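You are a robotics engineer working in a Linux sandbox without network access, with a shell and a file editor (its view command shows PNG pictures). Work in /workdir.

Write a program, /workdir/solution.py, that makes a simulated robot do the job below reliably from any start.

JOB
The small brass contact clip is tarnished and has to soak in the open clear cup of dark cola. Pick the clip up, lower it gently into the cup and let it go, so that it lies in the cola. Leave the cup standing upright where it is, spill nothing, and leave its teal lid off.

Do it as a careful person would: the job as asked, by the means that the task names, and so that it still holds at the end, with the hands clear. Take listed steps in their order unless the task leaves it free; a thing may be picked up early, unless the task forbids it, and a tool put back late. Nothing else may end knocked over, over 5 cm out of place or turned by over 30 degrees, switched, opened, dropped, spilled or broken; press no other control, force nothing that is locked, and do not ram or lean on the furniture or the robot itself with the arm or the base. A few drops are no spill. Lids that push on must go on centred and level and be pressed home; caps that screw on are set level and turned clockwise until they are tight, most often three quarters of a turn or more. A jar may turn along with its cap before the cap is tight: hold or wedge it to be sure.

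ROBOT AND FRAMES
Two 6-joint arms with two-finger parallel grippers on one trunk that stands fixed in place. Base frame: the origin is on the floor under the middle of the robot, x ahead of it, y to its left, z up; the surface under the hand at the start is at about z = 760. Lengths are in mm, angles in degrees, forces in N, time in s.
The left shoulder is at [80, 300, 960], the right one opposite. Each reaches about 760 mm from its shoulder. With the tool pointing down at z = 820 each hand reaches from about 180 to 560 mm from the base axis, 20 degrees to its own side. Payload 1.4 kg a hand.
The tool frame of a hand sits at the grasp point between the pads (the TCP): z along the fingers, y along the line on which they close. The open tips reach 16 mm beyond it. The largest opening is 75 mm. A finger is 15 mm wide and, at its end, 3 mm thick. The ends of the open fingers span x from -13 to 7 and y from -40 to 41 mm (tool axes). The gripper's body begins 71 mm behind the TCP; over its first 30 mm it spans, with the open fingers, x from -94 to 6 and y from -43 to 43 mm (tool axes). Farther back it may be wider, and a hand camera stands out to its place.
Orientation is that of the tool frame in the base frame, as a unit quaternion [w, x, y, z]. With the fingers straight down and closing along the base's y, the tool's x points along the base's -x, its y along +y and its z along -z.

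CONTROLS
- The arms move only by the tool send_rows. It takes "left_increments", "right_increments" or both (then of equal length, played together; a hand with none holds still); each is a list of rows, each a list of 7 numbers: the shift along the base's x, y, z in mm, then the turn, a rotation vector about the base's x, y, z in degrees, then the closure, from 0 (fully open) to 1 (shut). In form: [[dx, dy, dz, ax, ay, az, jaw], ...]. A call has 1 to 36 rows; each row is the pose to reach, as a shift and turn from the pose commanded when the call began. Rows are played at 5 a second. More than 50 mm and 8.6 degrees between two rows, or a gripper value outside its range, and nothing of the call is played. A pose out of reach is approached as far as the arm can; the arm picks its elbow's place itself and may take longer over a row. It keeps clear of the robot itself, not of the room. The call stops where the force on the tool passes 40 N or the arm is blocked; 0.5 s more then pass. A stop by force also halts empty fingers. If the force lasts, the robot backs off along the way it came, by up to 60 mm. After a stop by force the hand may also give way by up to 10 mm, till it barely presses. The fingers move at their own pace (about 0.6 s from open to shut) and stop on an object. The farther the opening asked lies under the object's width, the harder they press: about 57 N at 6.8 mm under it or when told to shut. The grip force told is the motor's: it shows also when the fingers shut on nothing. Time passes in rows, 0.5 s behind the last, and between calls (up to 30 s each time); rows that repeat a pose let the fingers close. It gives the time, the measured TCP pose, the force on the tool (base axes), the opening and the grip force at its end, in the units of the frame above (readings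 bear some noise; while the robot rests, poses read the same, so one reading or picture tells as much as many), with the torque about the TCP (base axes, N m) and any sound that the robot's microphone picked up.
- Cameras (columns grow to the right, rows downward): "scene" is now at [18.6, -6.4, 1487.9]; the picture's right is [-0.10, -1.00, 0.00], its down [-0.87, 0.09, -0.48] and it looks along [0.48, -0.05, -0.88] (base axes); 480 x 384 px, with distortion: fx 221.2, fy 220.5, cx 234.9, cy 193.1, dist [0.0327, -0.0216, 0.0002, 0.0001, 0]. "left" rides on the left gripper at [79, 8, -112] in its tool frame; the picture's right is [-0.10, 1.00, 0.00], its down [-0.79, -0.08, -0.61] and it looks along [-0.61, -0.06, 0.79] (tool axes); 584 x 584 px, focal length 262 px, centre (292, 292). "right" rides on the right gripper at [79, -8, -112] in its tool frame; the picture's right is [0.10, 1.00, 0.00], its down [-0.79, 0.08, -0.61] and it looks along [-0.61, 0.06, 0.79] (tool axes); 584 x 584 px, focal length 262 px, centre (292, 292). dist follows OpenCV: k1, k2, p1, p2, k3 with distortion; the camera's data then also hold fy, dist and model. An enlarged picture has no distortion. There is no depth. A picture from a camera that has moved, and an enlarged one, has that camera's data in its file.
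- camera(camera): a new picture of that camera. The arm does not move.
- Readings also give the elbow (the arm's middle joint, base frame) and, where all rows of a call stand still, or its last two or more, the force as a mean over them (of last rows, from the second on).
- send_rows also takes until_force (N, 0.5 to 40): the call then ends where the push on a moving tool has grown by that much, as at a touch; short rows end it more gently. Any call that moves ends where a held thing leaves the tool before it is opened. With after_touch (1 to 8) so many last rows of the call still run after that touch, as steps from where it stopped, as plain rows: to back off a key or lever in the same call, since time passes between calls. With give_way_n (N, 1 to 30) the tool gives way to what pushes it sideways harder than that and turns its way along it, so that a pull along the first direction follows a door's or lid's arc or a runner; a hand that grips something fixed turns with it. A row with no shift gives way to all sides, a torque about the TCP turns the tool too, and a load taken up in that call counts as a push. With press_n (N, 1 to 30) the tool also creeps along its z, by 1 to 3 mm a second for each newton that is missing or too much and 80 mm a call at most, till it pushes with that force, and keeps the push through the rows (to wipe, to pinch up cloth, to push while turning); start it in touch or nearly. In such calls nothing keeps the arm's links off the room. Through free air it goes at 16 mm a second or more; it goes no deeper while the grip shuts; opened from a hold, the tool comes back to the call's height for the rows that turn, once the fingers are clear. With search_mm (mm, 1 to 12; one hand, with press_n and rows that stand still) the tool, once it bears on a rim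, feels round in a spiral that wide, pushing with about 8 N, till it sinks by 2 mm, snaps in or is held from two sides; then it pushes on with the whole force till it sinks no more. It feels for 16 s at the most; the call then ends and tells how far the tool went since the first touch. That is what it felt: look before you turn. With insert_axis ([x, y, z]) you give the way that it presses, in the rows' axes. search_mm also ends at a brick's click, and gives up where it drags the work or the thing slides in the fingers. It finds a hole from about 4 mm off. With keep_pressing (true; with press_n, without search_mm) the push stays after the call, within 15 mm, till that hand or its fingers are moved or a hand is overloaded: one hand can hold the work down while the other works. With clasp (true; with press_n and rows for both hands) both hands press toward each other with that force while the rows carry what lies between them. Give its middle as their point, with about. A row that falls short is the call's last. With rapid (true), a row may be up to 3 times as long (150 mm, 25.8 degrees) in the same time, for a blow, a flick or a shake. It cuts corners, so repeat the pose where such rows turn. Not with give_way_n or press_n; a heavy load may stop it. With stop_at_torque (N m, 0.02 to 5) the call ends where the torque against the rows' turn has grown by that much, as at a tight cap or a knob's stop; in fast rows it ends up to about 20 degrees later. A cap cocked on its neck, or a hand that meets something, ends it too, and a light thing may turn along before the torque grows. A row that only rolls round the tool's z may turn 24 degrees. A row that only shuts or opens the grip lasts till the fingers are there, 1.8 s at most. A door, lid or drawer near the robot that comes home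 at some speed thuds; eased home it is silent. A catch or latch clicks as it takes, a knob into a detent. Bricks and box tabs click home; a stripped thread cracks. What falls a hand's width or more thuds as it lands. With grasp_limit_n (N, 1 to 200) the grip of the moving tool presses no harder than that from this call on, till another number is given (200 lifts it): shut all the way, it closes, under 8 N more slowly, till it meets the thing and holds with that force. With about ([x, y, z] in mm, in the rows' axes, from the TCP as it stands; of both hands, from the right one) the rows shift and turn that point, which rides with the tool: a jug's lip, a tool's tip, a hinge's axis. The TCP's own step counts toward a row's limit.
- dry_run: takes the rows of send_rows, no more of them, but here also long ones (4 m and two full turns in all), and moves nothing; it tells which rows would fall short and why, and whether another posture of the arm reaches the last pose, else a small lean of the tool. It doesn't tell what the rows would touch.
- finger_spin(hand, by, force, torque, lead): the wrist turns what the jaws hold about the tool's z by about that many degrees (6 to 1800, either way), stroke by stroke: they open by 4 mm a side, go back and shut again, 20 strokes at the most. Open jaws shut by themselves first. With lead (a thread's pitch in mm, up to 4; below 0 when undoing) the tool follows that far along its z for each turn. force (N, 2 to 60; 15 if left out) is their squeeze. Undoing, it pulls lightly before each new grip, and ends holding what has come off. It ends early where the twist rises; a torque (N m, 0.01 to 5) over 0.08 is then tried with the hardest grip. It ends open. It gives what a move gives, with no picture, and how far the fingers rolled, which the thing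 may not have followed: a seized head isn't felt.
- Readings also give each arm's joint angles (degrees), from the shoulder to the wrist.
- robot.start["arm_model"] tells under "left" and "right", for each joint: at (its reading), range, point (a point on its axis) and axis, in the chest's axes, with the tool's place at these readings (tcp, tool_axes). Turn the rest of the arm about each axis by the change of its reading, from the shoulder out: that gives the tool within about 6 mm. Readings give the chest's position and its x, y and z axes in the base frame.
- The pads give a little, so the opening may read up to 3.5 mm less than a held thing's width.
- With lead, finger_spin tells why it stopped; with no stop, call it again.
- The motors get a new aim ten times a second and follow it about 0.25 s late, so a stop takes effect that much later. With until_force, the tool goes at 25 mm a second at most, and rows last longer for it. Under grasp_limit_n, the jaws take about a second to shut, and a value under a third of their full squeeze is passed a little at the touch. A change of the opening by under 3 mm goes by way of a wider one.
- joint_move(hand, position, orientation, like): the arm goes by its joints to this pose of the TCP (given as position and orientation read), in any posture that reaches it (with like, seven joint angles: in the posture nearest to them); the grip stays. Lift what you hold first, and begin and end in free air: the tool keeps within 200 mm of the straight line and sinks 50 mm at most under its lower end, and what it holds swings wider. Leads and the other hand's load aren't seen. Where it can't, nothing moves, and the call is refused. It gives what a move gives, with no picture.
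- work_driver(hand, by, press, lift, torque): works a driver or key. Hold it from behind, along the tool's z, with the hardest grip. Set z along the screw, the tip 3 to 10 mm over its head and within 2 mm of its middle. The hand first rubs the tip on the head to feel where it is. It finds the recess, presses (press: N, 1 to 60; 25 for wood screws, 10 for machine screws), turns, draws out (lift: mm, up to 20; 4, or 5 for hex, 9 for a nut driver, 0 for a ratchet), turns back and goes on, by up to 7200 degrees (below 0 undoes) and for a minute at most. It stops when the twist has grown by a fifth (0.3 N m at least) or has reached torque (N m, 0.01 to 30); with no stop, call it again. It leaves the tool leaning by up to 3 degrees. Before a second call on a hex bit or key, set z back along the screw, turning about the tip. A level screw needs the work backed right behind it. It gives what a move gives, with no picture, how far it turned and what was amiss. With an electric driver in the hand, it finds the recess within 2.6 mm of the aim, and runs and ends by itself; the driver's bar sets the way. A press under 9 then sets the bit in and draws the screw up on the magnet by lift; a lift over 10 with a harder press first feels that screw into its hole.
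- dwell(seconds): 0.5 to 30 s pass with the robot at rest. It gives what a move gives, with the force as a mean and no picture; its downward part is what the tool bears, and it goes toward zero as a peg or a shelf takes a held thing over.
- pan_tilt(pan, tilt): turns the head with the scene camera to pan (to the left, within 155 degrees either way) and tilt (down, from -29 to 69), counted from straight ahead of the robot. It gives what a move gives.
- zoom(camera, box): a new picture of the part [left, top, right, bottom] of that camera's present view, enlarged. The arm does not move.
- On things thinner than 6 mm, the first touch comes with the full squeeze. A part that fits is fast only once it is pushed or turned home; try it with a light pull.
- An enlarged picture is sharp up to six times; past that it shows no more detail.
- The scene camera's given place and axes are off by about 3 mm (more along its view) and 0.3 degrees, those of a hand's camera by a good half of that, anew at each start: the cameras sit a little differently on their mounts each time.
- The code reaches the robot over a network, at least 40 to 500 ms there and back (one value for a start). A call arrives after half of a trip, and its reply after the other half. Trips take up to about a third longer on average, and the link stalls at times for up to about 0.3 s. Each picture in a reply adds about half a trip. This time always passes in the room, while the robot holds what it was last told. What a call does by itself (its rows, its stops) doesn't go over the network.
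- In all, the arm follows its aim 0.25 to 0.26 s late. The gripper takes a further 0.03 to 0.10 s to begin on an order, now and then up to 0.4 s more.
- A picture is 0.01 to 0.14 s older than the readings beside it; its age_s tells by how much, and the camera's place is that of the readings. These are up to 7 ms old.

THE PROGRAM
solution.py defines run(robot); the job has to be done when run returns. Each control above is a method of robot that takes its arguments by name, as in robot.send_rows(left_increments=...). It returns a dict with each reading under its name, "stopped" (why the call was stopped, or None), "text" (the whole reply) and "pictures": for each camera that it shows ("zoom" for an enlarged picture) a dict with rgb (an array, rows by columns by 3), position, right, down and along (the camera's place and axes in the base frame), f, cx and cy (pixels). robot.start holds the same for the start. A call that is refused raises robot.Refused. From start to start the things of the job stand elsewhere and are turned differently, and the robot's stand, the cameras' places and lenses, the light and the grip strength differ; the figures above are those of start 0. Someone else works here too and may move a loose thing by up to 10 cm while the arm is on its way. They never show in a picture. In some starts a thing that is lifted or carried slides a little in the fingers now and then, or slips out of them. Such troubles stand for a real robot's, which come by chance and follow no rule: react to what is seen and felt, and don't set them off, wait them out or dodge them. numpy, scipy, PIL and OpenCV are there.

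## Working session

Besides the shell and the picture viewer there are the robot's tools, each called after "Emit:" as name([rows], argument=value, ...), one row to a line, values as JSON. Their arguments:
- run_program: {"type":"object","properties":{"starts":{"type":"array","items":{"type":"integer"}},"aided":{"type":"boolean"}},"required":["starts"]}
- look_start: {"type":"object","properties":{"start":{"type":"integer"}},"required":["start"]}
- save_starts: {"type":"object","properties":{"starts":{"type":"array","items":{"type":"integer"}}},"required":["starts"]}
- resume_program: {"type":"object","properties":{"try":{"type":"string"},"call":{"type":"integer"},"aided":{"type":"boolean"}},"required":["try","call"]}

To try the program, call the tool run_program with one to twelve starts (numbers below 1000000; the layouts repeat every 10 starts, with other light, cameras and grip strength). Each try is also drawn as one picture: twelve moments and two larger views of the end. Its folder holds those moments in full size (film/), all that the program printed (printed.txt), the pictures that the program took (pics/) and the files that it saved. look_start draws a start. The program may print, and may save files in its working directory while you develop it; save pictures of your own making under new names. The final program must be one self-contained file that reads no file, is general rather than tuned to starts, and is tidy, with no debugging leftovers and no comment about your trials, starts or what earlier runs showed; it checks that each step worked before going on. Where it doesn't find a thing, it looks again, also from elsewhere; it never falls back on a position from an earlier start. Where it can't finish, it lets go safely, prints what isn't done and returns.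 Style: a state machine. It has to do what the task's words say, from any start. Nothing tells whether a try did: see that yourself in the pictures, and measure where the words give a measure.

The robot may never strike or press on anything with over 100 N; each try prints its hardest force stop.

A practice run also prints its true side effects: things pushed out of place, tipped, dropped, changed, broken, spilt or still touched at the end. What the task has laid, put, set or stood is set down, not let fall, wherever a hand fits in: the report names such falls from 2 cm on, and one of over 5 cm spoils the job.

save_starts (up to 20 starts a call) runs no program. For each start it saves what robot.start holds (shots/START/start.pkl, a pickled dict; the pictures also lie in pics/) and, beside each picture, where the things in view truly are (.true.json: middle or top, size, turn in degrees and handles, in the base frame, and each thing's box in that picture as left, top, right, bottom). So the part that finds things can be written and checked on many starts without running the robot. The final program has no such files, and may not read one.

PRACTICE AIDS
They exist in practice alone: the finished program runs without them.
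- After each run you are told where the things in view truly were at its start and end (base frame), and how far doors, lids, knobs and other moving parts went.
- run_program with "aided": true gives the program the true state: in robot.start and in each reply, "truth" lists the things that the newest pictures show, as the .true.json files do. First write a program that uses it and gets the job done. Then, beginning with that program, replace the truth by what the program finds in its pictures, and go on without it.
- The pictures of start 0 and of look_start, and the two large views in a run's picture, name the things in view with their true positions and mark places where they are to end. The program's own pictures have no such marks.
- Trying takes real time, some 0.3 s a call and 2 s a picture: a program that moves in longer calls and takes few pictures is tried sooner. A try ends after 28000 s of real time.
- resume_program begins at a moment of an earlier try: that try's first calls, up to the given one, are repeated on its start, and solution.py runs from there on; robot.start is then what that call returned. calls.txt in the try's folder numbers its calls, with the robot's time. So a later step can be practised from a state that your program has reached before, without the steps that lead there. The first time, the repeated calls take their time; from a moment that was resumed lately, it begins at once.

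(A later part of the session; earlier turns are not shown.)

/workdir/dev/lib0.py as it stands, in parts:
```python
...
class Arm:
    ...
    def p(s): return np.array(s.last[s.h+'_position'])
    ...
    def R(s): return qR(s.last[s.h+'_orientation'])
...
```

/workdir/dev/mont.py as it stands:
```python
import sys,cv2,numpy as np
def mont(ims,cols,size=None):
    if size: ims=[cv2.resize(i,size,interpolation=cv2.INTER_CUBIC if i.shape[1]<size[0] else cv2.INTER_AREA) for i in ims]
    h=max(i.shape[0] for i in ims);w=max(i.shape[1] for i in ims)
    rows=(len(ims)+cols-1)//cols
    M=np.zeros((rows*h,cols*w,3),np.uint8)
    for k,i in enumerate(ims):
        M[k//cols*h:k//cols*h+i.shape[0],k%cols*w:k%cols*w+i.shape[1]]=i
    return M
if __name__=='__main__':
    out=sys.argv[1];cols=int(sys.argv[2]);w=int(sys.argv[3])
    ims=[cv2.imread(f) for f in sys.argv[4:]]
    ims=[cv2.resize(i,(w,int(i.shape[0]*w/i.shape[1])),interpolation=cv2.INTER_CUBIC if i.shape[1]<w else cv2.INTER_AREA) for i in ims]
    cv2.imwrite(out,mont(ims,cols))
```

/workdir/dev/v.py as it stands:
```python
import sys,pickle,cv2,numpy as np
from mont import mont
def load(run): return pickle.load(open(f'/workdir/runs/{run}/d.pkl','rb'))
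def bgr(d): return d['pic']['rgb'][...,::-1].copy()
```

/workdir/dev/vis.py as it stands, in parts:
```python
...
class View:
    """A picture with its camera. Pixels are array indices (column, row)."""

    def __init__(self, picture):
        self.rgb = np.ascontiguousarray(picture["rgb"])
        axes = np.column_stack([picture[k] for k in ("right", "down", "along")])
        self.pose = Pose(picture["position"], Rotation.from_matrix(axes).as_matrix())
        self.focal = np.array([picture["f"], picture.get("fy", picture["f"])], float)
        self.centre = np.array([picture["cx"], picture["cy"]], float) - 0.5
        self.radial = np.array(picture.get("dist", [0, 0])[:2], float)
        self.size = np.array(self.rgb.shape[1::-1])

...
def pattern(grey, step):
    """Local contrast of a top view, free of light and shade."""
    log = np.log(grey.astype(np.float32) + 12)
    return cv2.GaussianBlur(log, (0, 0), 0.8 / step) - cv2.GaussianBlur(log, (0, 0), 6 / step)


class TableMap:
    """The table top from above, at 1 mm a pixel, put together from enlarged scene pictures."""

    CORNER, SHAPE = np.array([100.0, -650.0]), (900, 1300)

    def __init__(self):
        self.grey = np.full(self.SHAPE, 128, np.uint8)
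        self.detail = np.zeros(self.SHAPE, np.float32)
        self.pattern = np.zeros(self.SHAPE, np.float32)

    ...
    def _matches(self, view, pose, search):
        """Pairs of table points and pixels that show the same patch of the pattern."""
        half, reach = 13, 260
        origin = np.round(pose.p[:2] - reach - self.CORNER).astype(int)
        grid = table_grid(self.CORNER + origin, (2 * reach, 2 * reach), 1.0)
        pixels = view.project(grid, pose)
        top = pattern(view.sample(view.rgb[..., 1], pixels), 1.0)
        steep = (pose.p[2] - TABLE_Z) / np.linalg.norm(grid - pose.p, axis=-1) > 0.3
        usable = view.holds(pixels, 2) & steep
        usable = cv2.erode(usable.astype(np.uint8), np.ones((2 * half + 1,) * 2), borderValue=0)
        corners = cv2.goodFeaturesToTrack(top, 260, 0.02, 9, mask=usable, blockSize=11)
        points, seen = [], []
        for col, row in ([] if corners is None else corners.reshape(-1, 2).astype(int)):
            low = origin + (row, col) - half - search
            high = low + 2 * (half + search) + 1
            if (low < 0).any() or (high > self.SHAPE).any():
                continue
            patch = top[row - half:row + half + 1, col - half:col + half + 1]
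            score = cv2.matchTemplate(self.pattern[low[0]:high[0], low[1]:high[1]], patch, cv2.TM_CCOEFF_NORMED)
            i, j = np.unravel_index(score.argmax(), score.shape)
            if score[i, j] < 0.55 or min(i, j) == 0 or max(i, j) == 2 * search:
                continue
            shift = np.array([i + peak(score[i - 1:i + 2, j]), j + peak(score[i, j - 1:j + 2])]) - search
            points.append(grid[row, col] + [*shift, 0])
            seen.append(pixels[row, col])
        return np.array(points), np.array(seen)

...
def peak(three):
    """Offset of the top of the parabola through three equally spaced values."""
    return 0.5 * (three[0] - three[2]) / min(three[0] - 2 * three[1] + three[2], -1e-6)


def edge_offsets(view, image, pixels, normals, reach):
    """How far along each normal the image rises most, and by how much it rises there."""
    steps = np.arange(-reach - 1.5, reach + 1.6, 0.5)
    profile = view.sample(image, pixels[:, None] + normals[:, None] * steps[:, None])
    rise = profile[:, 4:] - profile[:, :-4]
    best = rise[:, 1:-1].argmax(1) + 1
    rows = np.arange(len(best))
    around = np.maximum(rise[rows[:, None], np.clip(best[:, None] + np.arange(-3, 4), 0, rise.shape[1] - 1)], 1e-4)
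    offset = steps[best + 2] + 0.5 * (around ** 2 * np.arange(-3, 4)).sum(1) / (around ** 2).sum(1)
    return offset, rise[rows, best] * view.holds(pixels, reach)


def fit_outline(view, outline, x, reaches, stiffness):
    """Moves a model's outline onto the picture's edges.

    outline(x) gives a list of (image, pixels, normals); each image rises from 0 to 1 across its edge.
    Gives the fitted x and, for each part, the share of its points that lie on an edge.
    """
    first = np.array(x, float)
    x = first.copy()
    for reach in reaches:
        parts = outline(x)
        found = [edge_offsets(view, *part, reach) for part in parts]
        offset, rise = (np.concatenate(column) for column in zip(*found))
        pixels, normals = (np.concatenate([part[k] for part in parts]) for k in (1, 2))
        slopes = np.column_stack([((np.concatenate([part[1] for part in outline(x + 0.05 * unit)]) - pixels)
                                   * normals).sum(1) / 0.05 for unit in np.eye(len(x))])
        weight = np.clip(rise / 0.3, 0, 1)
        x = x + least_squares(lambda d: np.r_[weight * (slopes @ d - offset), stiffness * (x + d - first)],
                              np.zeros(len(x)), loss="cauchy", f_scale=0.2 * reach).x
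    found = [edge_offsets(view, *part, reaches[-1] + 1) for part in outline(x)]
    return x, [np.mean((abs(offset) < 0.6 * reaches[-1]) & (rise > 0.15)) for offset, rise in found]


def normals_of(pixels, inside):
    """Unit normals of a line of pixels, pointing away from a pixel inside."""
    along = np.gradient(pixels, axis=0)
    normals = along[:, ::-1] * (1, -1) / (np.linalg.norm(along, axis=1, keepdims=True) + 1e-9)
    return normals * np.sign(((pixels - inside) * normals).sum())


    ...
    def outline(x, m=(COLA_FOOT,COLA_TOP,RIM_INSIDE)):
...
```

View /workdir/dev/m1.png

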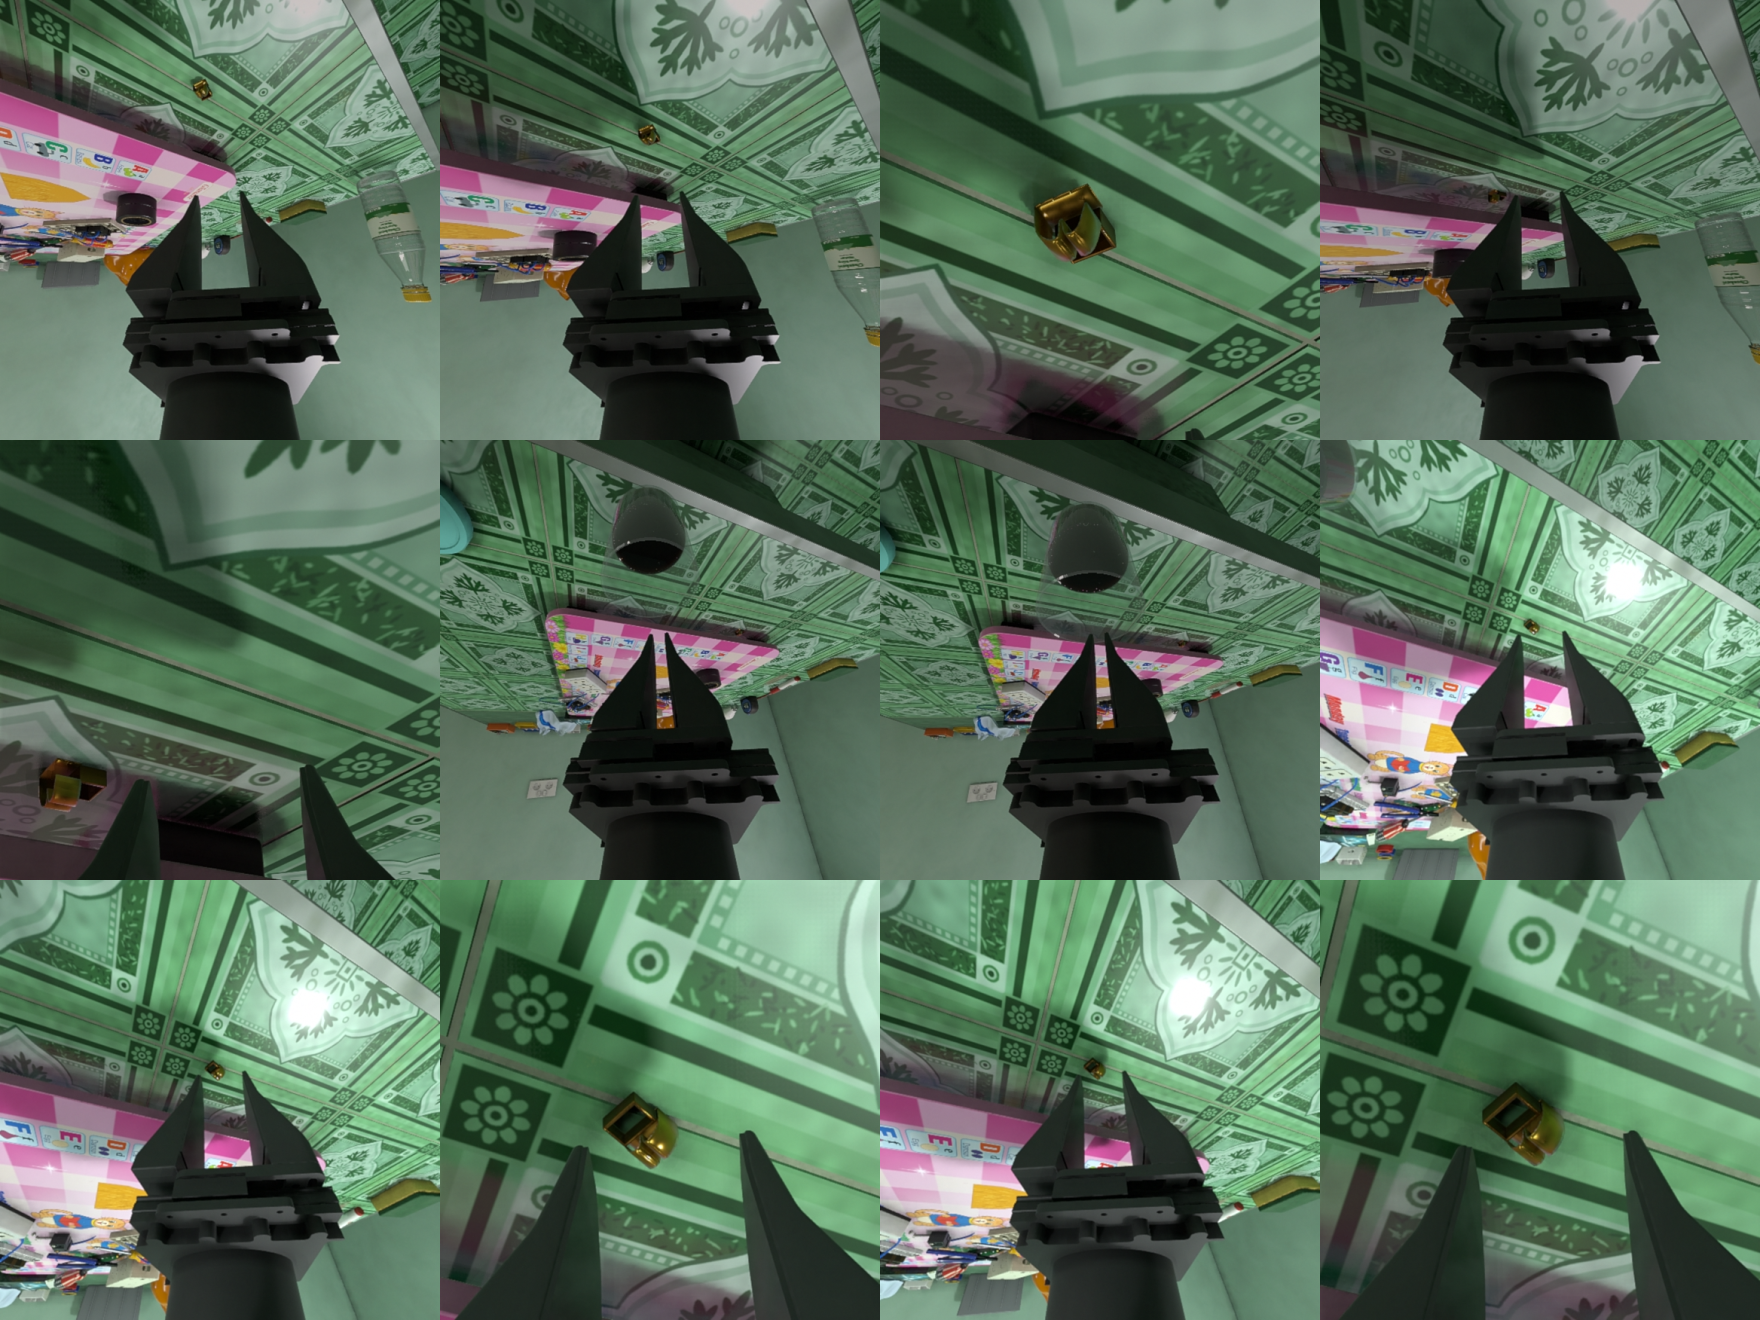

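```bash
cd /workdir; mkdir -p src; cat > src/a_base.py <<'E'
"""Picks up the brass contact clip and lowers it into the cup of cola.

The arm's readings are too coarse for this job, so the hand is guided by its camera: the head
camera maps the table's pattern, and each hand picture is matched to that map to learn where the
fingers truly are. Lengths are in mm, angles in degrees, places in the base frame.
"""
from collections import Counter

import cv2
import numpy as np
from scipy.optimize import least_squares
from scipy.spatial.transform import Rotation

TABLE_Z = 760.0
UP = np.array([0.0, 0.0, 1.0])


# ------------------------------------------------------------------------------------ geometry

def rot(vector):
    """Rotation matrix of a rotation vector."""
    return cv2.Rodrigues(np.radians(np.asarray(vector, float)))[0]


def rotvec(matrix):
    """Rotation vector of a rotation matrix."""
    return Rotation.from_matrix(matrix).as_rotvec(degrees=True)


def distance(a, b):
    return float(np.linalg.norm(np.subtract(a, b)))


def ahead(heading):
    """The level unit vector at this heading."""
    return rot([0, 0, heading])[:, 0]


def circle(centre, radius, z, count=72):
    angle = np.linspace(0, 2 * np.pi, count, endpoint=False)
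    return np.column_stack([centre[0] + radius * np.cos(angle), centre[1] + radius * np.sin(angle),
                            np.full(count, z)])


def hull_of(points):
    return cv2.convexHull(np.asarray(points, np.float32))[:, 0]


def enclosed(polygon, points):
    """Depth of each point within a polygon; below zero outside."""
    polygon = np.asarray(polygon, np.float32)
    return np.array([cv2.pointPolygonTest(polygon, (float(u), float(v)), True) for u, v in points])


def level_grid(corner, shape, step, z=TABLE_Z):
    """Points of a level plane; rows run along the base's x, columns along its y."""
    x, y = np.meshgrid(corner[0] + step * np.arange(shape[0]), corner[1] + step * np.arange(shape[1]),
                       indexing="ij")
    return np.dstack([x, y, np.full(shape, z)])


class Pose:
    """A frame: p is its origin, the columns of R are its axes."""

    def __init__(self, p, R):
        self.p, self.R = np.array(p, float), np.array(R, float)

    def __mul__(self, other):
        return Pose(self.p + self.R @ other.p, self.R @ other.R)

    def inverse(self):
        return Pose(-self.R.T @ self.p, self.R.T)

    def outward(self, points):
        return np.asarray(points, float) @ self.R.T + self.p

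    def inward(self, points):
        return (np.asarray(points, float) - self.p) @ self.R

    def shifted(self, by):
        return Pose(self.p + by, self.R)

    def turn_to(self, other):
        return rotvec(other.R @ self.R.T)

    def towards(self, other, share):
        return Pose(self.p + share * (other.p - self.p), rot(share * self.turn_to(other)) @ self.R)


# ------------------------------------------------------------------------------------ pictures

class View:
    """A picture with its camera. Pixels are array indices (column, row)."""

    def __init__(self, picture):
        self.rgb = np.ascontiguousarray(picture["rgb"])
        axes = np.column_stack([picture[key] for key in ("right", "down", "along")])
        self.pose = Pose(picture["position"], Rotation.from_matrix(axes).as_matrix())
        self.focal = np.array([picture["f"], picture.get("fy", picture["f"])], float)
        self.centre = np.array([picture["cx"], picture["cy"]], float) - 0.5
        self.radial = np.array(picture.get("dist", [0, 0])[:2], float)
        self.size = np.array(self.rgb.shape[1::-1])

    def _stretch(self, xy):
        square = np.minimum((xy * xy).sum(-1, keepdims=True), 2.0)
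        return 1 + self.radial[0] * square + self.radial[1] * square ** 2

    def project(self, points, pose=None):
        local = (pose or self.pose).inward(points)
        xy = local[..., :2] / np.maximum(local[..., 2:], 1e-3)
        return xy * self._stretch(xy) * self.focal + self.centre

    def rays(self, pixels):
        seen = (np.asarray(pixels, float) - self.centre) / self.focal
        xy = seen / self._stretch(seen / self._stretch(seen))
        return np.concatenate([xy, np.ones_like(xy[..., :1])], -1) @ self.pose.R.T

    def on_plane(self, pixels, z):
        rays = self.rays(pixels)
        return self.pose.p + rays * (z - self.pose.p[2]) / np.minimum(rays[..., 2:], -1e-3)

    def scale_at(self, point):
        """Pixels to the millimetre."""
        return self.focal[0] / max(self.pose.inward(point)[2], 1.0)

    def holds(self, pixels, margin=0):
        return ((pixels >= margin) & (pixels <= self.size - 1 - margin)).all(-1)

    def box(self, pixel, times):
        """The part round a pixel that, enlarged so many times, fills a picture."""
        half = self.size / (2 * times)
        middle = np.clip(pixel, half, self.size - half)
        return [float(value) for value in (*(middle - half), *(middle + half))]

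    def colours(self):
        """Logarithms of red to green and of blue to green, less the camera's colour cast."""
        red, green, blue = np.log(cv2.GaussianBlur(self.rgb.astype(np.float32), (0, 0), 0.7) + 8).transpose(2, 0, 1)
        table = red - green < -0.15
        cast = np.median((red - blue)[table]) / 2 if table.any() else 0.0
        return red - green - cast, blue - green + cast


def sample(image, pixels):
    pixels = np.clip(pixels, -10, 1e4).astype(np.float32)
    return cv2.remap(image, pixels[..., 0], pixels[..., 1], cv2.INTER_LINEAR, borderMode=cv2.BORDER_REPLICATE)


def ramp(image, low, high):
    return np.clip((image.astype(np.float32) - low) / (high - low), 0, 1).astype(np.float32)


def blobs(mask, gap):
    """The pixels of each patch of a mask; parts up to gap pixels apart count as one."""
    joined = cv2.dilate(mask.astype(np.uint8), np.ones((gap + 1, gap + 1), np.uint8))
    labels = cv2.connectedComponents(joined)[1][mask]
    pixels = np.argwhere(mask)[:, ::-1].astype(float)
    return [pixels[labels == label] for label in np.unique(labels)]


def normals_of(pixels, inside):
    """Unit normals of a line of pixels, pointing away from a pixel inside."""
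    along = np.gradient(pixels, axis=0)
    normals = along[:, ::-1] * (1, -1) / (np.linalg.norm(along, axis=1, keepdims=True) + 1e-9)
    return normals * np.sign(((pixels - inside) * normals).sum())


def edge_offsets(view, image, pixels, normals, reach):
    """How far along each normal the image rises most, and by how much it rises there."""
    steps = np.arange(-reach - 1.5, reach + 1.6, 0.5)
    profile = sample(image, pixels[:, None] + normals[:, None] * steps[:, None])
    rise = profile[:, 4:] - profile[:, :-4]
    best = rise[:, 1:-1].argmax(1) + 1
    rows, near = np.arange(len(best)), np.arange(-3, 4)
    weight = np.maximum(rise[rows[:, None], np.clip(best[:, None] + near, 0, rise.shape[1] - 1)], 1e-4) ** 2
    offset = steps[best + 2] + 0.5 * (weight * near).sum(1) / weight.sum(1)
    return offset, rise[rows, best] * view.holds(pixels, reach)


def fit_outline(view, outline, start, reaches, stiffness):
    """Moves a model's outline onto the picture's edges.

    outline(x) gives a list of (image, pixels, normals); each image rises from 0 to 1 across its edge.
    Gives the fitted x and the share of the outline that lies on an edge.
    """
    def measure(parts, reach):
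        return (np.concatenate(column) for column in zip(*(edge_offsets(view, *part, reach) for part in parts)))

    def joined(parts, column):
        return np.concatenate([part[column] for part in parts])

    x = np.array(start, float)
    for reach in reaches:
        parts = outline(x)
        offset, rise = measure(parts, reach)
        slopes = np.column_stack([((joined(outline(x + 0.05 * unit), 1) - joined(parts, 1))
                                   * joined(parts, 2)).sum(1) / 0.05 for unit in np.eye(len(x))])
        weight = np.clip(rise / 0.3, 0, 1)
        x = x + least_squares(lambda d: np.r_[weight * (slopes @ d - offset), stiffness * (x + d - start)],
                              np.zeros(len(x)), loss="cauchy", f_scale=0.2 * reach).x
    offset, rise = measure(outline(x), reaches[-1] + 1)
    return x, np.mean((abs(offset) < 0.6 * reaches[-1]) & (rise > 0.15))


# ----------------------------------------------------------------------------------- the table

def pattern(grey):
    """Local contrast of a top view, free of light and shade."""
    log = np.log(grey.astype(np.float32) + 12)
    return cv2.GaussianBlur(log, (0, 0), 0.8) - cv2.GaussianBlur(log, (0, 0), 6)


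def peak(three):
    """Offset of the top of the parabola through three equally spaced values."""
    return 0.5 * (three[0] - three[2]) / min(three[0] - 2 * three[1] + three[2], -1e-6)


class TableMap:
    """The table top from above, at 1 mm a pixel, put together from enlarged scene pictures."""

    CORNER, SHAPE = np.array([100.0, -650.0]), (900, 1300)

    def __init__(self):
        self.grey = np.full(self.SHAPE, 128, np.uint8)
        self.detail = np.zeros(self.SHAPE)
        self.pattern = pattern(self.grey)

    def add(self, view):
        pixels = view.project(level_grid(self.CORNER, self.SHAPE, 1.0))
        better = view.holds(pixels, 2) & (self.detail <= view.focal[0])
        self.grey[better] = sample(view.rgb[..., 1], pixels)[better]
        self.detail[better] = view.focal[0]
        self.pattern = pattern(self.grey)

    def _matches(self, view, pose, search):
        """Pairs of table points and pixels that show the same patch of the pattern."""
        half, reach = 13, 260
        origin = np.round(pose.p[:2] - reach - self.CORNER).astype(int)
        grid = level_grid(self.CORNER + origin, (2 * reach, 2 * reach), 1.0)
        pixels = view.project(grid, pose)
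        top = pattern(sample(view.rgb[..., 1], pixels))
        steep = (pose.p[2] - TABLE_Z) / np.linalg.norm(grid - pose.p, axis=-1) > 0.3
        usable = (view.holds(pixels, 2) & steep).astype(np.uint8)
        usable = cv2.erode(usable, np.ones((2 * half + 1,) * 2), borderValue=0)
        corners = cv2.goodFeaturesToTrack(top, 400, 0.015, 8, mask=usable, blockSize=11)
        points, seen = [], []
        for col, row in [] if corners is None else corners.reshape(-1, 2).astype(int):
            low = origin + (row, col) - half - search
            high = low + 2 * (half + search) + 1
            if (low < 0).any() or (high > self.SHAPE).any():
                continue
            patch = top[row - half:row + half + 1, col - half:col + half + 1]
            score = cv2.matchTemplate(self.pattern[low[0]:high[0], low[1]:high[1]], patch, cv2.TM_CCOEFF_NORMED)
            i, j = np.unravel_index(score.argmax(), score.shape)
            if score[i, j] > 0.55 and 0 < min(i, j) and max(i, j) < 2 * search:
                shift = np.array([i + peak(score[i - 1:i + 2, j]), j + peak(score[i, j - 1:j + 2])]) - search
                points.append(grid[row, col] + [*shift, 0])
                seen.append(pixels[row, col])
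        return np.array(points), np.array(seen)

    def locate(self, view, pose, wide):
        """The pose near the given one at which a hand camera's picture agrees with the map, or None."""
        lens = np.array([[view.focal[0], 0, view.centre[0]], [0, view.focal[1], view.centre[1]], [0, 0, 1]])
        for search, tolerance, needed in ((40 if wide else 16, 4.0, 8), (8, 2.0, 16), (3, 1.2, 24)):
            points, seen = self._matches(view, pose, search)
            if len(points) < needed:
                return None
            found, _, _, agree = cv2.solvePnPRansac(points, seen, lens, None, iterationsCount=3000, confidence=0.9999,
                                                    reprojectionError=tolerance, flags=cv2.SOLVEPNP_AP3P)
            if not found or len(agree) < needed:
                return None
            points, seen = points[agree.ravel()], seen[agree.ravel()]

            def moved(x, start=pose):
                return Pose(start.p + x[:3], rot(x[3:]) @ start.R)

            fit = least_squares(lambda x: (view.project(points, moved(x)) - seen).ravel(), np.zeros(6),
                                loss="soft_l1", f_scale=0.5)
            pose = moved(fit.x)
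            self.dbg = (len(agree), np.sqrt(np.diag(np.linalg.inv(fit.jac.T @ fit.jac))) * .4)  #DBG
        return pose
E
cat > dev/t4.py <<'E'
from v import *
exec(open('src/a_base.py').read())
import time
np.set_printoptions(precision=1,suppress=True,linewidth=170)
for s in range(10):
    D=pickle.load(open(f'dev/d{s}.pkl','rb'));M=TableMap()
    for d in D:
        if d['tag'] in('tile','zcup','zclip'): M.add(View(d['pic']))
    for d in D:
        if d['tag'] in('hclip','hcup','start'):
            V=View(d['pic']);t=time.time();P=M.locate(V,V.pose,True);t=time.time()-t
            rd=Pose(d['p'],d['R'])
            if P is None: print(s,d['tag'],None);continue
            T=P*(rd.inverse()*V.pose).inverse()
            print(s,d['tag'],d['p'],'dp',T.p-rd.p,'dR',rotvec(rd.R.T@T.R),M.dbg[0],M.dbg[1][:3],'%.1f'%t)
E
python3 dev/t4.py
```

```text
0 start [397.4 297.1 885.3] dp [-3.4  4.4  3. ] dR [-0.4  0.  -0.5] 66 [0.8 0.7 0.4] 0.3
0 hclip [602.6 217.7 885.5] dp [-3.1  7.3  1.6] dR [-0.5  0.5 -0.5] 81 [0.4 0.4 0.3] 0.2
0 hclip [598.8 217.5 824.5] dp [-3.6  7.7  1.3] dR [-0.4  0.4 -0.6] 84 [0.2 0.2 0.2] 0.2
0 hclip [596.6 216.2 797.4] dp [-4.   7.8  0.9] dR [-0.4  0.4 -0.6] 78 [0.1 0.1 0.2] 0.2
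0 hcup [395.1 118.8 909.7] dp [-4.1  6.1  1.1] dR [-0.6  0.4 -0.3] 132 [0.3 0.2 0.2] 0.2
0 hcup [399.5 118.8 879.6] dp [-4.7  5.5  1.2] dR [-0.6  0.4 -0.1] 132 [0.2 0.2 0.2] 0.2
1 start [397.1 300.3 884.7] dp [2.2 0.6 2.5] dR [ 0.2  0.5 -2.5] 100 [0.5 0.5 0.3] 0.3
1 hclip [511.2 194.8 885.4] dp [0.9 3.6 0.8] dR [ 0.   0.9 -2.3] 144 [0.3 0.3 0.2] 0.2
1 hclip [511.9 194.  826.1] dp [1.3 4.2 1.4] dR [ 0.1  0.9 -2.4] 130 [0.1 0.2 0.1] 0.2
1 hclip [510.3 194.6 799.2] dp [1.1 4.1 1.8] dR [ 0.2  0.9 -2.3] 112 [0.1 0.1 0.1] 0.2
1 hcup [359.   36.8 921.6] dp [ 1.5  6.2 -2.5] dR [-0.2  1.2 -1.9] 82 [0.3 0.3 0.3] 0.2
1 hcup [357.8  35.9 881.4] dp [ 2.2  7.  -1.8] dR [-0.2  1.  -1.9] 80 [0.2 0.2 0.2] 0.2
2 start [397.  297.2 885. ] dp [-0.9 -4.5 -0.9] dR [-1.3 -1.4 -1.1] 56 [0.6 0.5 0.4] 0.3
2 hclip [454.1 192.8 884.9] dp [-2.5 -4.9  0.8] dR [-1.3 -1.3 -1.4] 137 [0.3 0.2 0.2] 0.3
2 hclip [455.2 187.8 827.2] dp [-2.4 -4.5  0.9] dR [-1.4 -1.4 -1.5] 112 [0.2 0.2 0.2] 0.2
2 hclip [454.7 189.1 799.5] dp [-2.7 -5.3  1.2] dR [-1.5 -1.3 -1.4] 86 [0.1 0.1 0.2] 0.2
2 hcup [388.1  98.9 921.5] dp [-4.  -5.7  2. ] dR [-1.5 -1.2 -1.2] 65 [0.4 0.3 0.3] 0.2
2 hcup [386.6  96.4 882.1] dp [-3.6 -5.2  2.3] dR [-1.5 -1.4 -1.3] 60 [0.3 0.3 0.2] 0.2
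3 start [393.2 299.2 892.3] dp [ 5.1 -3.7  0.3] dR [ 0.5 -3.9  1.4] 91 [0.6 0.5 0.4] 0.3
3 hclip [487.4 219.9 883. ] dp [ 2.8 -5.7  3. ] dR [ 0.4 -3.7  1.2] 126 [0.3 0.3 0.2] 0.3
3 hclip [491.5 219.  828.1] dp [ 3.3 -5.9  3. ] dR [ 0.4 -3.7  1.2] 106 [0.2 0.2 0.2] 0.2
3 hclip [490.8 218.7 799.8] dp [ 3.3 -5.6  2.5] dR [ 0.4 -3.8  1.2] 86 [0.2 0.2 0.2] 0.2
3 hcup [421.9  67.5 920.2] dp [ -2.1 -12.4   6.6] dR [ 0.2 -3.4  1.6] 98 [0.4 0.3 0.3] 0.2
3 hcup [421.6  68.9 881.2] dp [ -1.3 -12.1   6.7] dR [ 0.2 -3.5  1.5] 105 [0.2 0.2 0.2] 0.2
4 start [397.6 299.1 885.4] dp [ 1.4 -6.5 -2.5] dR [0.6 1.  2.5] 41 [0.8 0.6 0.5] 0.3
4 hclip [656.3 287.3 884.4] dp [-1.2 -1.6 -5.2] dR [0.5 1.4 2.4] 64 [0.3 0.4 0.3] 0.2
4 hclip [664.1 282.9 827.5] dp [-1.2 -1.4 -4.2] dR [0.6 1.4 2.4] 69 [0.1 0.2 0.2] 0.2
4 hclip [661.3 283.3 804.4] dp [-1.4 -2.1 -3.8] dR [0.5 1.4 2.5] 64 [0.1 0.1 0.2] 0.2
4 hcup [450.3 175.3 915.1] dp [ 1.1 -1.9 -5.2] dR [0.4 1.1 2.5] 118 [0.3 0.3 0.3] 0.2
4 hcup [450.8 174.1 882.5] dp [ 1.7 -0.9 -4.1] dR [0.4 1.2 2.5] 107 [0.2 0.2 0.2] 0.2
5 start [397.8 301.1 884.9] dp [-3.1 -2.4 -2.1] dR [0.1 0.6 0.2] 64 [0.8 0.7 0.4] 0.3
5 hclip [608.6 272.1 887.9] dp [-7.6 -1.7 -1.8] dR [-0.1  1.1 -0. ] 76 [0.4 0.3 0.4] 0.2
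5 hclip [603.8 271.5 822.1] dp [-8.  -1.4 -1.2] dR [-0.1  1.1 -0. ] 77 [0.2 0.2 0.3] 0.2
5 hclip [609.5 268.1 804.7] dp [-8.3 -1.3 -0.5] dR [-0.1  1.  -0. ] 72 [0.1 0.1 0.2] 0.2
5 hcup [414.9 140.9 906.1] dp [-5.2  1.5 -2.7] dR [-0.2  1.   0.1] 149 [0.2 0.2 0.2] 0.2
5 hcup [419.3 141.4 883.3] dp [-6.1  0.7 -1.7] dR [-0.1  0.8  0.3] 141 [0.2 0.2 0.2] 0.2
6 start None
6 hclip [604.8 178.3 886. ] dp [ 6.1  6.8 -1.6] dR [-0.5  1.8  3.9] 145 [0.2 0.2 0.2] 0.2
6 hclip [601.6 178.3 827.9] dp [ 6.2  6.7 -1.7] dR [-0.5  1.8  3.9] 141 [0.1 0.1 0.1] 0.2
6 hclip [601.4 177.6 798.5] dp [ 6.1  7.2 -2.1] dR [-0.5  1.8  4. ] 122 [0.1 0.1 0.1] 0.2
6 hcup [493.4  -3.1 911. ] dp [ 7.8  7.1 -3.1] dR [-0.7  1.9  4.1] 96 [0.3 0.2 0.2] 0.2
6 hcup [497.1  -4.8 880.1] dp [ 7.5  6.9 -3.2] dR [-0.6  1.9  4.2] 78 [0.2 0.2 0.2] 0.2
7 start [398.4 299.8 885.2] dp [ 0.4 -6.5  0.5] dR [-3.5  3.7 -0.3] 76 [0.6 0.5 0.4] 0.3
7 hclip None
7 hclip [538.2 155.6 810.3] dp [-4.9 -0.3 -2.5] dR [-3.6  4.2 -0.6] 106 [0.1 0.2 0.1] 0.2
7 hclip [544.  154.5 799.7] dp [-3.9 -1.  -2.8] dR [-3.5  4.2 -0.5] 105 [0.1 0.2 0.1] 0.2
7 hcup [329.7  70.1 902.2] dp [23.  -9.3 17.9] dR [-3.4 -0.6 -0.6] 104 [0.3 0.3 0.2] 0.2
7 hcup [359.4  59.8 879.3] dp [ 2.6  5.5 -8.5] dR [-3.2  4.2 -0.2] 95 [0.2 0.2 0.2] 0.2
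8 start None
8 hclip [587.4 198.7 888.4] dp [-3.3 -0.5  1.3] dR [-1.6 -1.1 -0.2] 121 [0.3 0.2 0.2] 0.2
8 hclip [587.3 196.1 825.6] dp [-3.8 -0.1  1.4] dR [-1.6 -1.2 -0.3] 87 [0.2 0.2 0.2] 0.2
8 hclip [588.7 195.9 802. ] dp [-4.  -0.2  1.7] dR [-1.6 -1.2 -0.3] 76 [0.2 0.2 0.2] 0.2
8 hcup [542.1  73.5 914.5] dp [-4.6 -1.1  0.8] dR [-1.7 -1.1 -0.1] 121 [0.3 0.2 0.2] 0.2
8 hcup [544.1  73.7 884.7] dp [-4.6 -1.1  1.2] dR [-1.6 -1.1 -0.1] 121 [0.2 0.2 0.2] 0.2
9 start [397.  300.4 885.1] dp [7.4 3.  3.6] dR [-1.2 -0.7  1. ] 81 [0.6 0.5 0.4] 0.3
9 hclip [497.  206.2 884.3] dp [7.9 4.3 3.3] dR [-1.4 -0.4  0.9] 140 [0.3 0.3 0.2] 0.3
9 hclip [499.1 204.9 826.4] dp [7.7 4.6 3.1] dR [-1.3 -0.5  0.8] 120 [0.2 0.2 0.2] 0.2
9 hclip [496.4 205.5 801.4] dp [7.9 4.9 3.4] dR [-1.2 -0.6  0.8] 107 [0.1 0.1 0.1] 0.2
9 hcup [409.1  61.9 919. ] dp [8.2 3.8 2. ] dR [-1.6 -0.3  1.2] 119 [0.3 0.3 0.2] 0.2
9 hcup [408.3  62.7 885.3] dp [7.9 3.9 3. ] dR [-1.5 -0.5  1.2] 119 [0.2 0.2 0.2] 0.2
```

```bash
cd /workdir; cat > src/b_things.py <<'E'


# ------------------------------------------------------------------------------- the lap table

BOARD_UNDER, BOARD_TOP, CLUTTER_TOP = TABLE_Z + 22, TABLE_Z + 36, TABLE_Z + 75


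def find_board(views):
    """The outline, from above, of the pink lap table that stands on the table, or None."""
    corner, shape, step = TableMap.CORNER, (500, 650), 2.0
    masks = []
    for view in views:
        red, blue = view.colours()
        masks.append(((red > 0.3) & (blue > 0.1) & (view.rgb[..., 0] > 70)).astype(np.float32))
    outlines = []
    for z in (BOARD_UNDER, BOARD_TOP):
        pink = np.zeros(shape, bool)
        for view, mask in zip(views, masks):
            pixels = view.project(level_grid(corner, shape, step, z))
            pink |= view.holds(pixels) & (sample(mask, pixels) > 0.5)
        cells = max(blobs(cv2.morphologyEx(pink.astype(np.uint8), cv2.MORPH_OPEN, np.ones((3, 3))) > 0, 30),
                    key=len, default=[])
        if len(cells) < 500:
            return None
        outlines.append(hull_of(corner + step * cells[:, ::-1]))
    return cv2.intersectConvexConvex(*outlines)[1][:, 0]


def board_hides(board, view, pixels):
    """Whether these pixels show the top of the lap table."""
    if board is None:
        return np.zeros(len(pixels), bool)
    return (enclosed(board, view.on_plane(pixels, BOARD_TOP)[:, :2]) > 0) & (view.pose.p[2] > BOARD_TOP)


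# ------------------------------------------------------------------------------------ the clip

CLIP_HULL = np.array([(side * x, y, z) for side in (-1, 1) for x, y, z in (
    (5.4, 7.1, 0), (5.4, 7.1, 4.3), (5.4, -7.2, 0), (4.9, -7.2, 6), (4.9, 1.5, 6), (1.9, -5.8, 11.1), (1.9, 0.2, 11.1))])
CLIP_Z = TABLE_Z + 5


def brass_mask(view):
    red, blue = view.colours()
    return (red - blue > 0.4) & (red > -0.17) & (blue < -0.3)


class Clip:
    """The clip on the table: its middle, the heading of its faces and its corners about the middle."""

    def __init__(self, view, pixels):
        fan = circle((0, 0), 1.0, 0, 24)[:, :2]
        seen = (pixels @ fan.T).max(0)
        place = view.on_plane((pixels.min(0) + pixels.max(0)) / 2, CLIP_Z)
        rests = [(self._laid(tumble, yaw), yaw, handicap) for yaw in range(0, 360, 4) for tumble, handicap in (
            ((0, 0, 0), 0.0), ((0, 90, 0), 0.15), ((0, -90, 0), 0.15), ((90, 0, 0), 0.15), ((180, 0, 0), 0.15))]
        shapes = np.array([rest[0] for rest in rests])
        gaps = seen - (view.project(shapes + place) @ fan.T).max(1)
        shifts = gaps @ fan / 12
        gaps -= shifts @ fan.T
        misfit = (gaps.std(1) + 0.5 * abs(gaps.mean(1))) / view.scale_at(place)
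        best = np.argmin(misfit + [rest[2] for rest in rests])
        self.corners, self.yaw, _ = rests[best]
        self.misfit = misfit[best]
        self.place = view.on_plane(view.project(place) + shifts[best], CLIP_Z)

    @staticmethod
    def _laid(tumble, yaw):
        corners = CLIP_HULL @ rot(tumble).T
        middle = (corners.min(0) + corners.max(0)) / 2
        return (corners - [*middle[:2], corners[:, 2].min() + CLIP_Z - TABLE_Z]) @ rot([0, 0, yaw]).T

    def width(self, heading):
        """Its width between jaws that face this heading."""
        return np.ptp(self.corners @ ahead(heading + 90))


def find_clip(view, board, near=None):
    """The brass thing of the clip's size that lies on the green table, or None."""
    green = (view.colours()[0] < -0.05).astype(np.float32)
    found = []
    for pixels in blobs(brass_mask(view), max(1, round(view.focal[0] / 150))):
        middle = (pixels.min(0) + pixels.max(0)) / 2
        place = view.on_plane(middle, CLIP_Z)
        scale = view.scale_at(place)
        size = np.ptp(pixels, axis=0).max() / scale
        if not (7 < size < 26 and len(pixels) > 20 * scale ** 2 and np.hypot(*place[:2]) < 950):
            continue
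        if board_hides(board, view, [middle])[0] or not view.holds(pixels, 1).all():
            continue
        if sample(green, view.project(circle(place, 24, TABLE_Z))[None]).mean() < 0.25:
            continue
        clip = Clip(view, pixels)
        if clip.misfit < 2.5:
            found.append((clip.misfit + (0 if near is None else distance(place, near) / 100), clip))
    return min(found, key=lambda entry: entry[0])[1] if found else None


# ------------------------------------------------------------------------------------- the cup

RIM_Z, RIM_INSIDE, RIM_OUTSIDE = TABLE_Z + 88, 39.0, 41.0
COLA_Z, COLA_TOP, COLA_FOOT = TABLE_Z + 30.5, 35.0, 32.5


def fit_cup(view, centre, reach):
    """Fits the cola's outline and the cup's near rim. Gives the cup's axis and the fit's quality."""
    scale = view.scale_at([*centre, COLA_Z])
    rings = (COLA_FOOT, TABLE_Z + 2), (COLA_TOP, COLA_Z), (RIM_INSIDE, RIM_Z)
    foot, top, rim = (view.project(circle(centre, *ring)) for ring in rings)
    hull = hull_of(np.vstack([foot, top]))
    if view.holds(hull).mean() < 0.7:
        return centre, 0.0
    probes = hull.min(0) + np.ptp(hull, axis=0) * np.mgrid[0:1:22j, 0:1:22j].reshape(2, -1).T
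    probes = probes[enclosed(hull, probes) > 3 * scale]
    bright = view.rgb.max(2)
    shades, in_rim = sample(bright, probes[None])[0], enclosed(rim, probes) / scale
    if (in_rim < -3).sum() < 10:
        return centre, 0.0
    wall = max(np.median(shades[in_rim < -3]), 10)
    bare = (in_rim > 2).sum() > 8
    black = min(np.percentile(shades[in_rim > 2], 25), 0.7 * wall) if bare else 0.4 * wall
    outside = ramp(bright, 1.05 * wall, 1.5 * wall)
    walled = ramp(bright, 0.9 * black + 0.1 * wall, 0.1 * black + 0.9 * wall)
    keeps = ((enclosed(hull, foot) < 0.3) & (enclosed(rim, foot) < 0) & (np.arange(len(foot)) % 2 == 0),
             enclosed(hull, top) < 0.3, enclosed(top, rim) > 3 * scale)

    def outline(x):
        parts = []
        for image, ring, keep in zip((outside, outside, walled), rings, keeps):
            pixels = view.project(circle(x, *ring))
            if keep.any():
                parts.append((image, pixels[keep], normals_of(pixels, pixels.mean(0))[keep]))
        return parts

    return fit_outline(view, outline, centre, [max(2.0, r * scale) for r in (reach, 3.0, 2.0, 1.6)], 0.01)


def find_cup(view, board, near=None):
    """The axis of the upright cup with the cola, or None. It tries near and the darkest round patches."""
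    corner, shape, step = TableMap.CORNER, (280, 430), 3.0
    grid = level_grid(corner, shape, step, COLA_Z)
    pixels = view.project(grid)
    light = np.log(sample(view.rgb.max(2), pixels) + 25.0).astype(np.float32)
    radius = step * np.hypot(*np.mgrid[-15:16, -15:16])
    disc, ring = radius < COLA_TOP - 2, (radius > COLA_TOP + 2) & (radius < COLA_TOP + 10)
    score = cv2.filter2D(light, -1, ring / ring.sum() - disc / disc.sum())
    score *= view.holds(pixels, 5) & (view.scale_at(grid[0, 0]) > 0)
    if near is not None:
        score *= np.linalg.norm(grid[..., :2] - near, axis=-1) < 160
    tops = np.argwhere((score == cv2.dilate(score, np.ones((15, 15)))) & (score > 0.2))
    tops = grid[tuple(tops[np.argsort(-score[tuple(tops.T)])].T)]
    tops = tops[~board_hides(board, view, view.project(tops))][:5, :2]
    for guess in ([] if near is None else [near]) + list(tops):
        centre, quality = fit_cup(view, guess, 10.0)
        if quality > 0.3:
            centre, quality = fit_cup(view, centre, 4.0)
        find_cup.dbg.append((guess, centre, quality))  #DBG
        if quality > 0.62:
            return centre
    return None
find_cup.dbg = []  #DBG
E
sed -i 's/ \& (view.scale_at(grid\[0, 0\]) > 0)//' src/b_things.py
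cat > dev/t5.py <<'E'
from v import *
exec(open('src/a_base.py').read());exec(open('src/b_things.py').read())
import time
np.set_printoptions(precision=1,suppress=True,linewidth=170)
ims=[]
for s in range(10):
    D=pickle.load(open(f'dev/d{s}.pkl','rb'))
    tiles=[View(d['pic']) for d in D if d['tag']=='tile']
    t=time.time();B=find_board(tiles);t=time.time()-t
    e=(B[:,1]-B[:,0]).max()
    near=B[(B[:,1]-B[:,0])>e-25]
    out=['board %.1fs %s'%(t,np.sort(near[:,1]-near[:,0])[::-1][:6])]
    for i,d in enumerate(D):
        if d['tag'] in('tile','zclip','hzclip','hclip','hcup','zcup','start'):
            V=View(d['pic'])
            cam=d.get('cam') or (D[i-1].get('cam') if d['tag']=='hzclip' else None)
            if cam: V.pose=Pose(*cam)
            t=time.time();c=find_clip(V,B);t=time.time()-t
            T=d['truth'].get('brass contact clip')
            o=d['tag']+' '
            if c: o+='clip %s y%d m%.1f'%(c.place[:2]-T['centre'][:2],(c.yaw-T['yaw']+180)%360-180,c.misfit)
            if d['tag'] in('tile','hcup','zcup'):
                find_cup.dbg.clear();t=time.time();u=find_cup(V,B);t=time.time()-t
                o+=' cup %s %s'%(None if u is None else u-D[0]['truth']['drinking cup']['centre'][:2],[round(float(x[2]),2) for x in find_cup.dbg])
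            out.append(o)
    print(s,' | '.join(out))
    V=tiles[0];im=V.rgb[...,::-1].copy()
    for z,col in((782,(255,0,0)),(796,(0,255,255))): cv2.polylines(im,[V.project(np.c_[B,np.full(len(B),z)]).round().astype(np.int32)],True,col,1)
    ims.append(im)
cv2.imwrite('dev/m1.png',mont(ims[:9],3))
E
python3 dev/t5.py
```

```text
0 board 0.1s [-452. -452.] | start clip [1.4 4.1] y172 m1.0 | tile clip [-0.8  5.6] y-168 m0.9 cup [-3.1  4. ] [0.94] | tile clip [  15.4 -434.8] y-72 m1.7 cup None [0.0, 0.23, 0.0, 0.07, 0.15] | zcup  cup [-2.9  4.2] [0.82] | zclip clip [-0.5  5.6] y-172 m0.7 | hclip clip [-1.5  4.6] y-172 m0.7 | hclip clip [-2.2  4.3] y5 m0.6 | hzclip  | hclip clip [-1.6  3.8] y5 m0.6 | hzclip  | hcup clip [-1.   5.1] y-3 m0.8 cup [-2.5  3.5] [0.78] | hcup clip [ 169.1 -581.5] y109 m0.6 cup [-2.5  3.6] [0.69]Traceback (most recent call last):
  File "/workdir/dev/t5.py", line 21, in <module>
    if c: o+='clip %s y%d m%.1f'%(c.place[:2]-T['centre'][:2],(c.yaw-T['yaw']+180)%360-180,c.misfit)
                                              ~^^^^^^^^^^
TypeError: 'NoneType' object is not subscriptable
```

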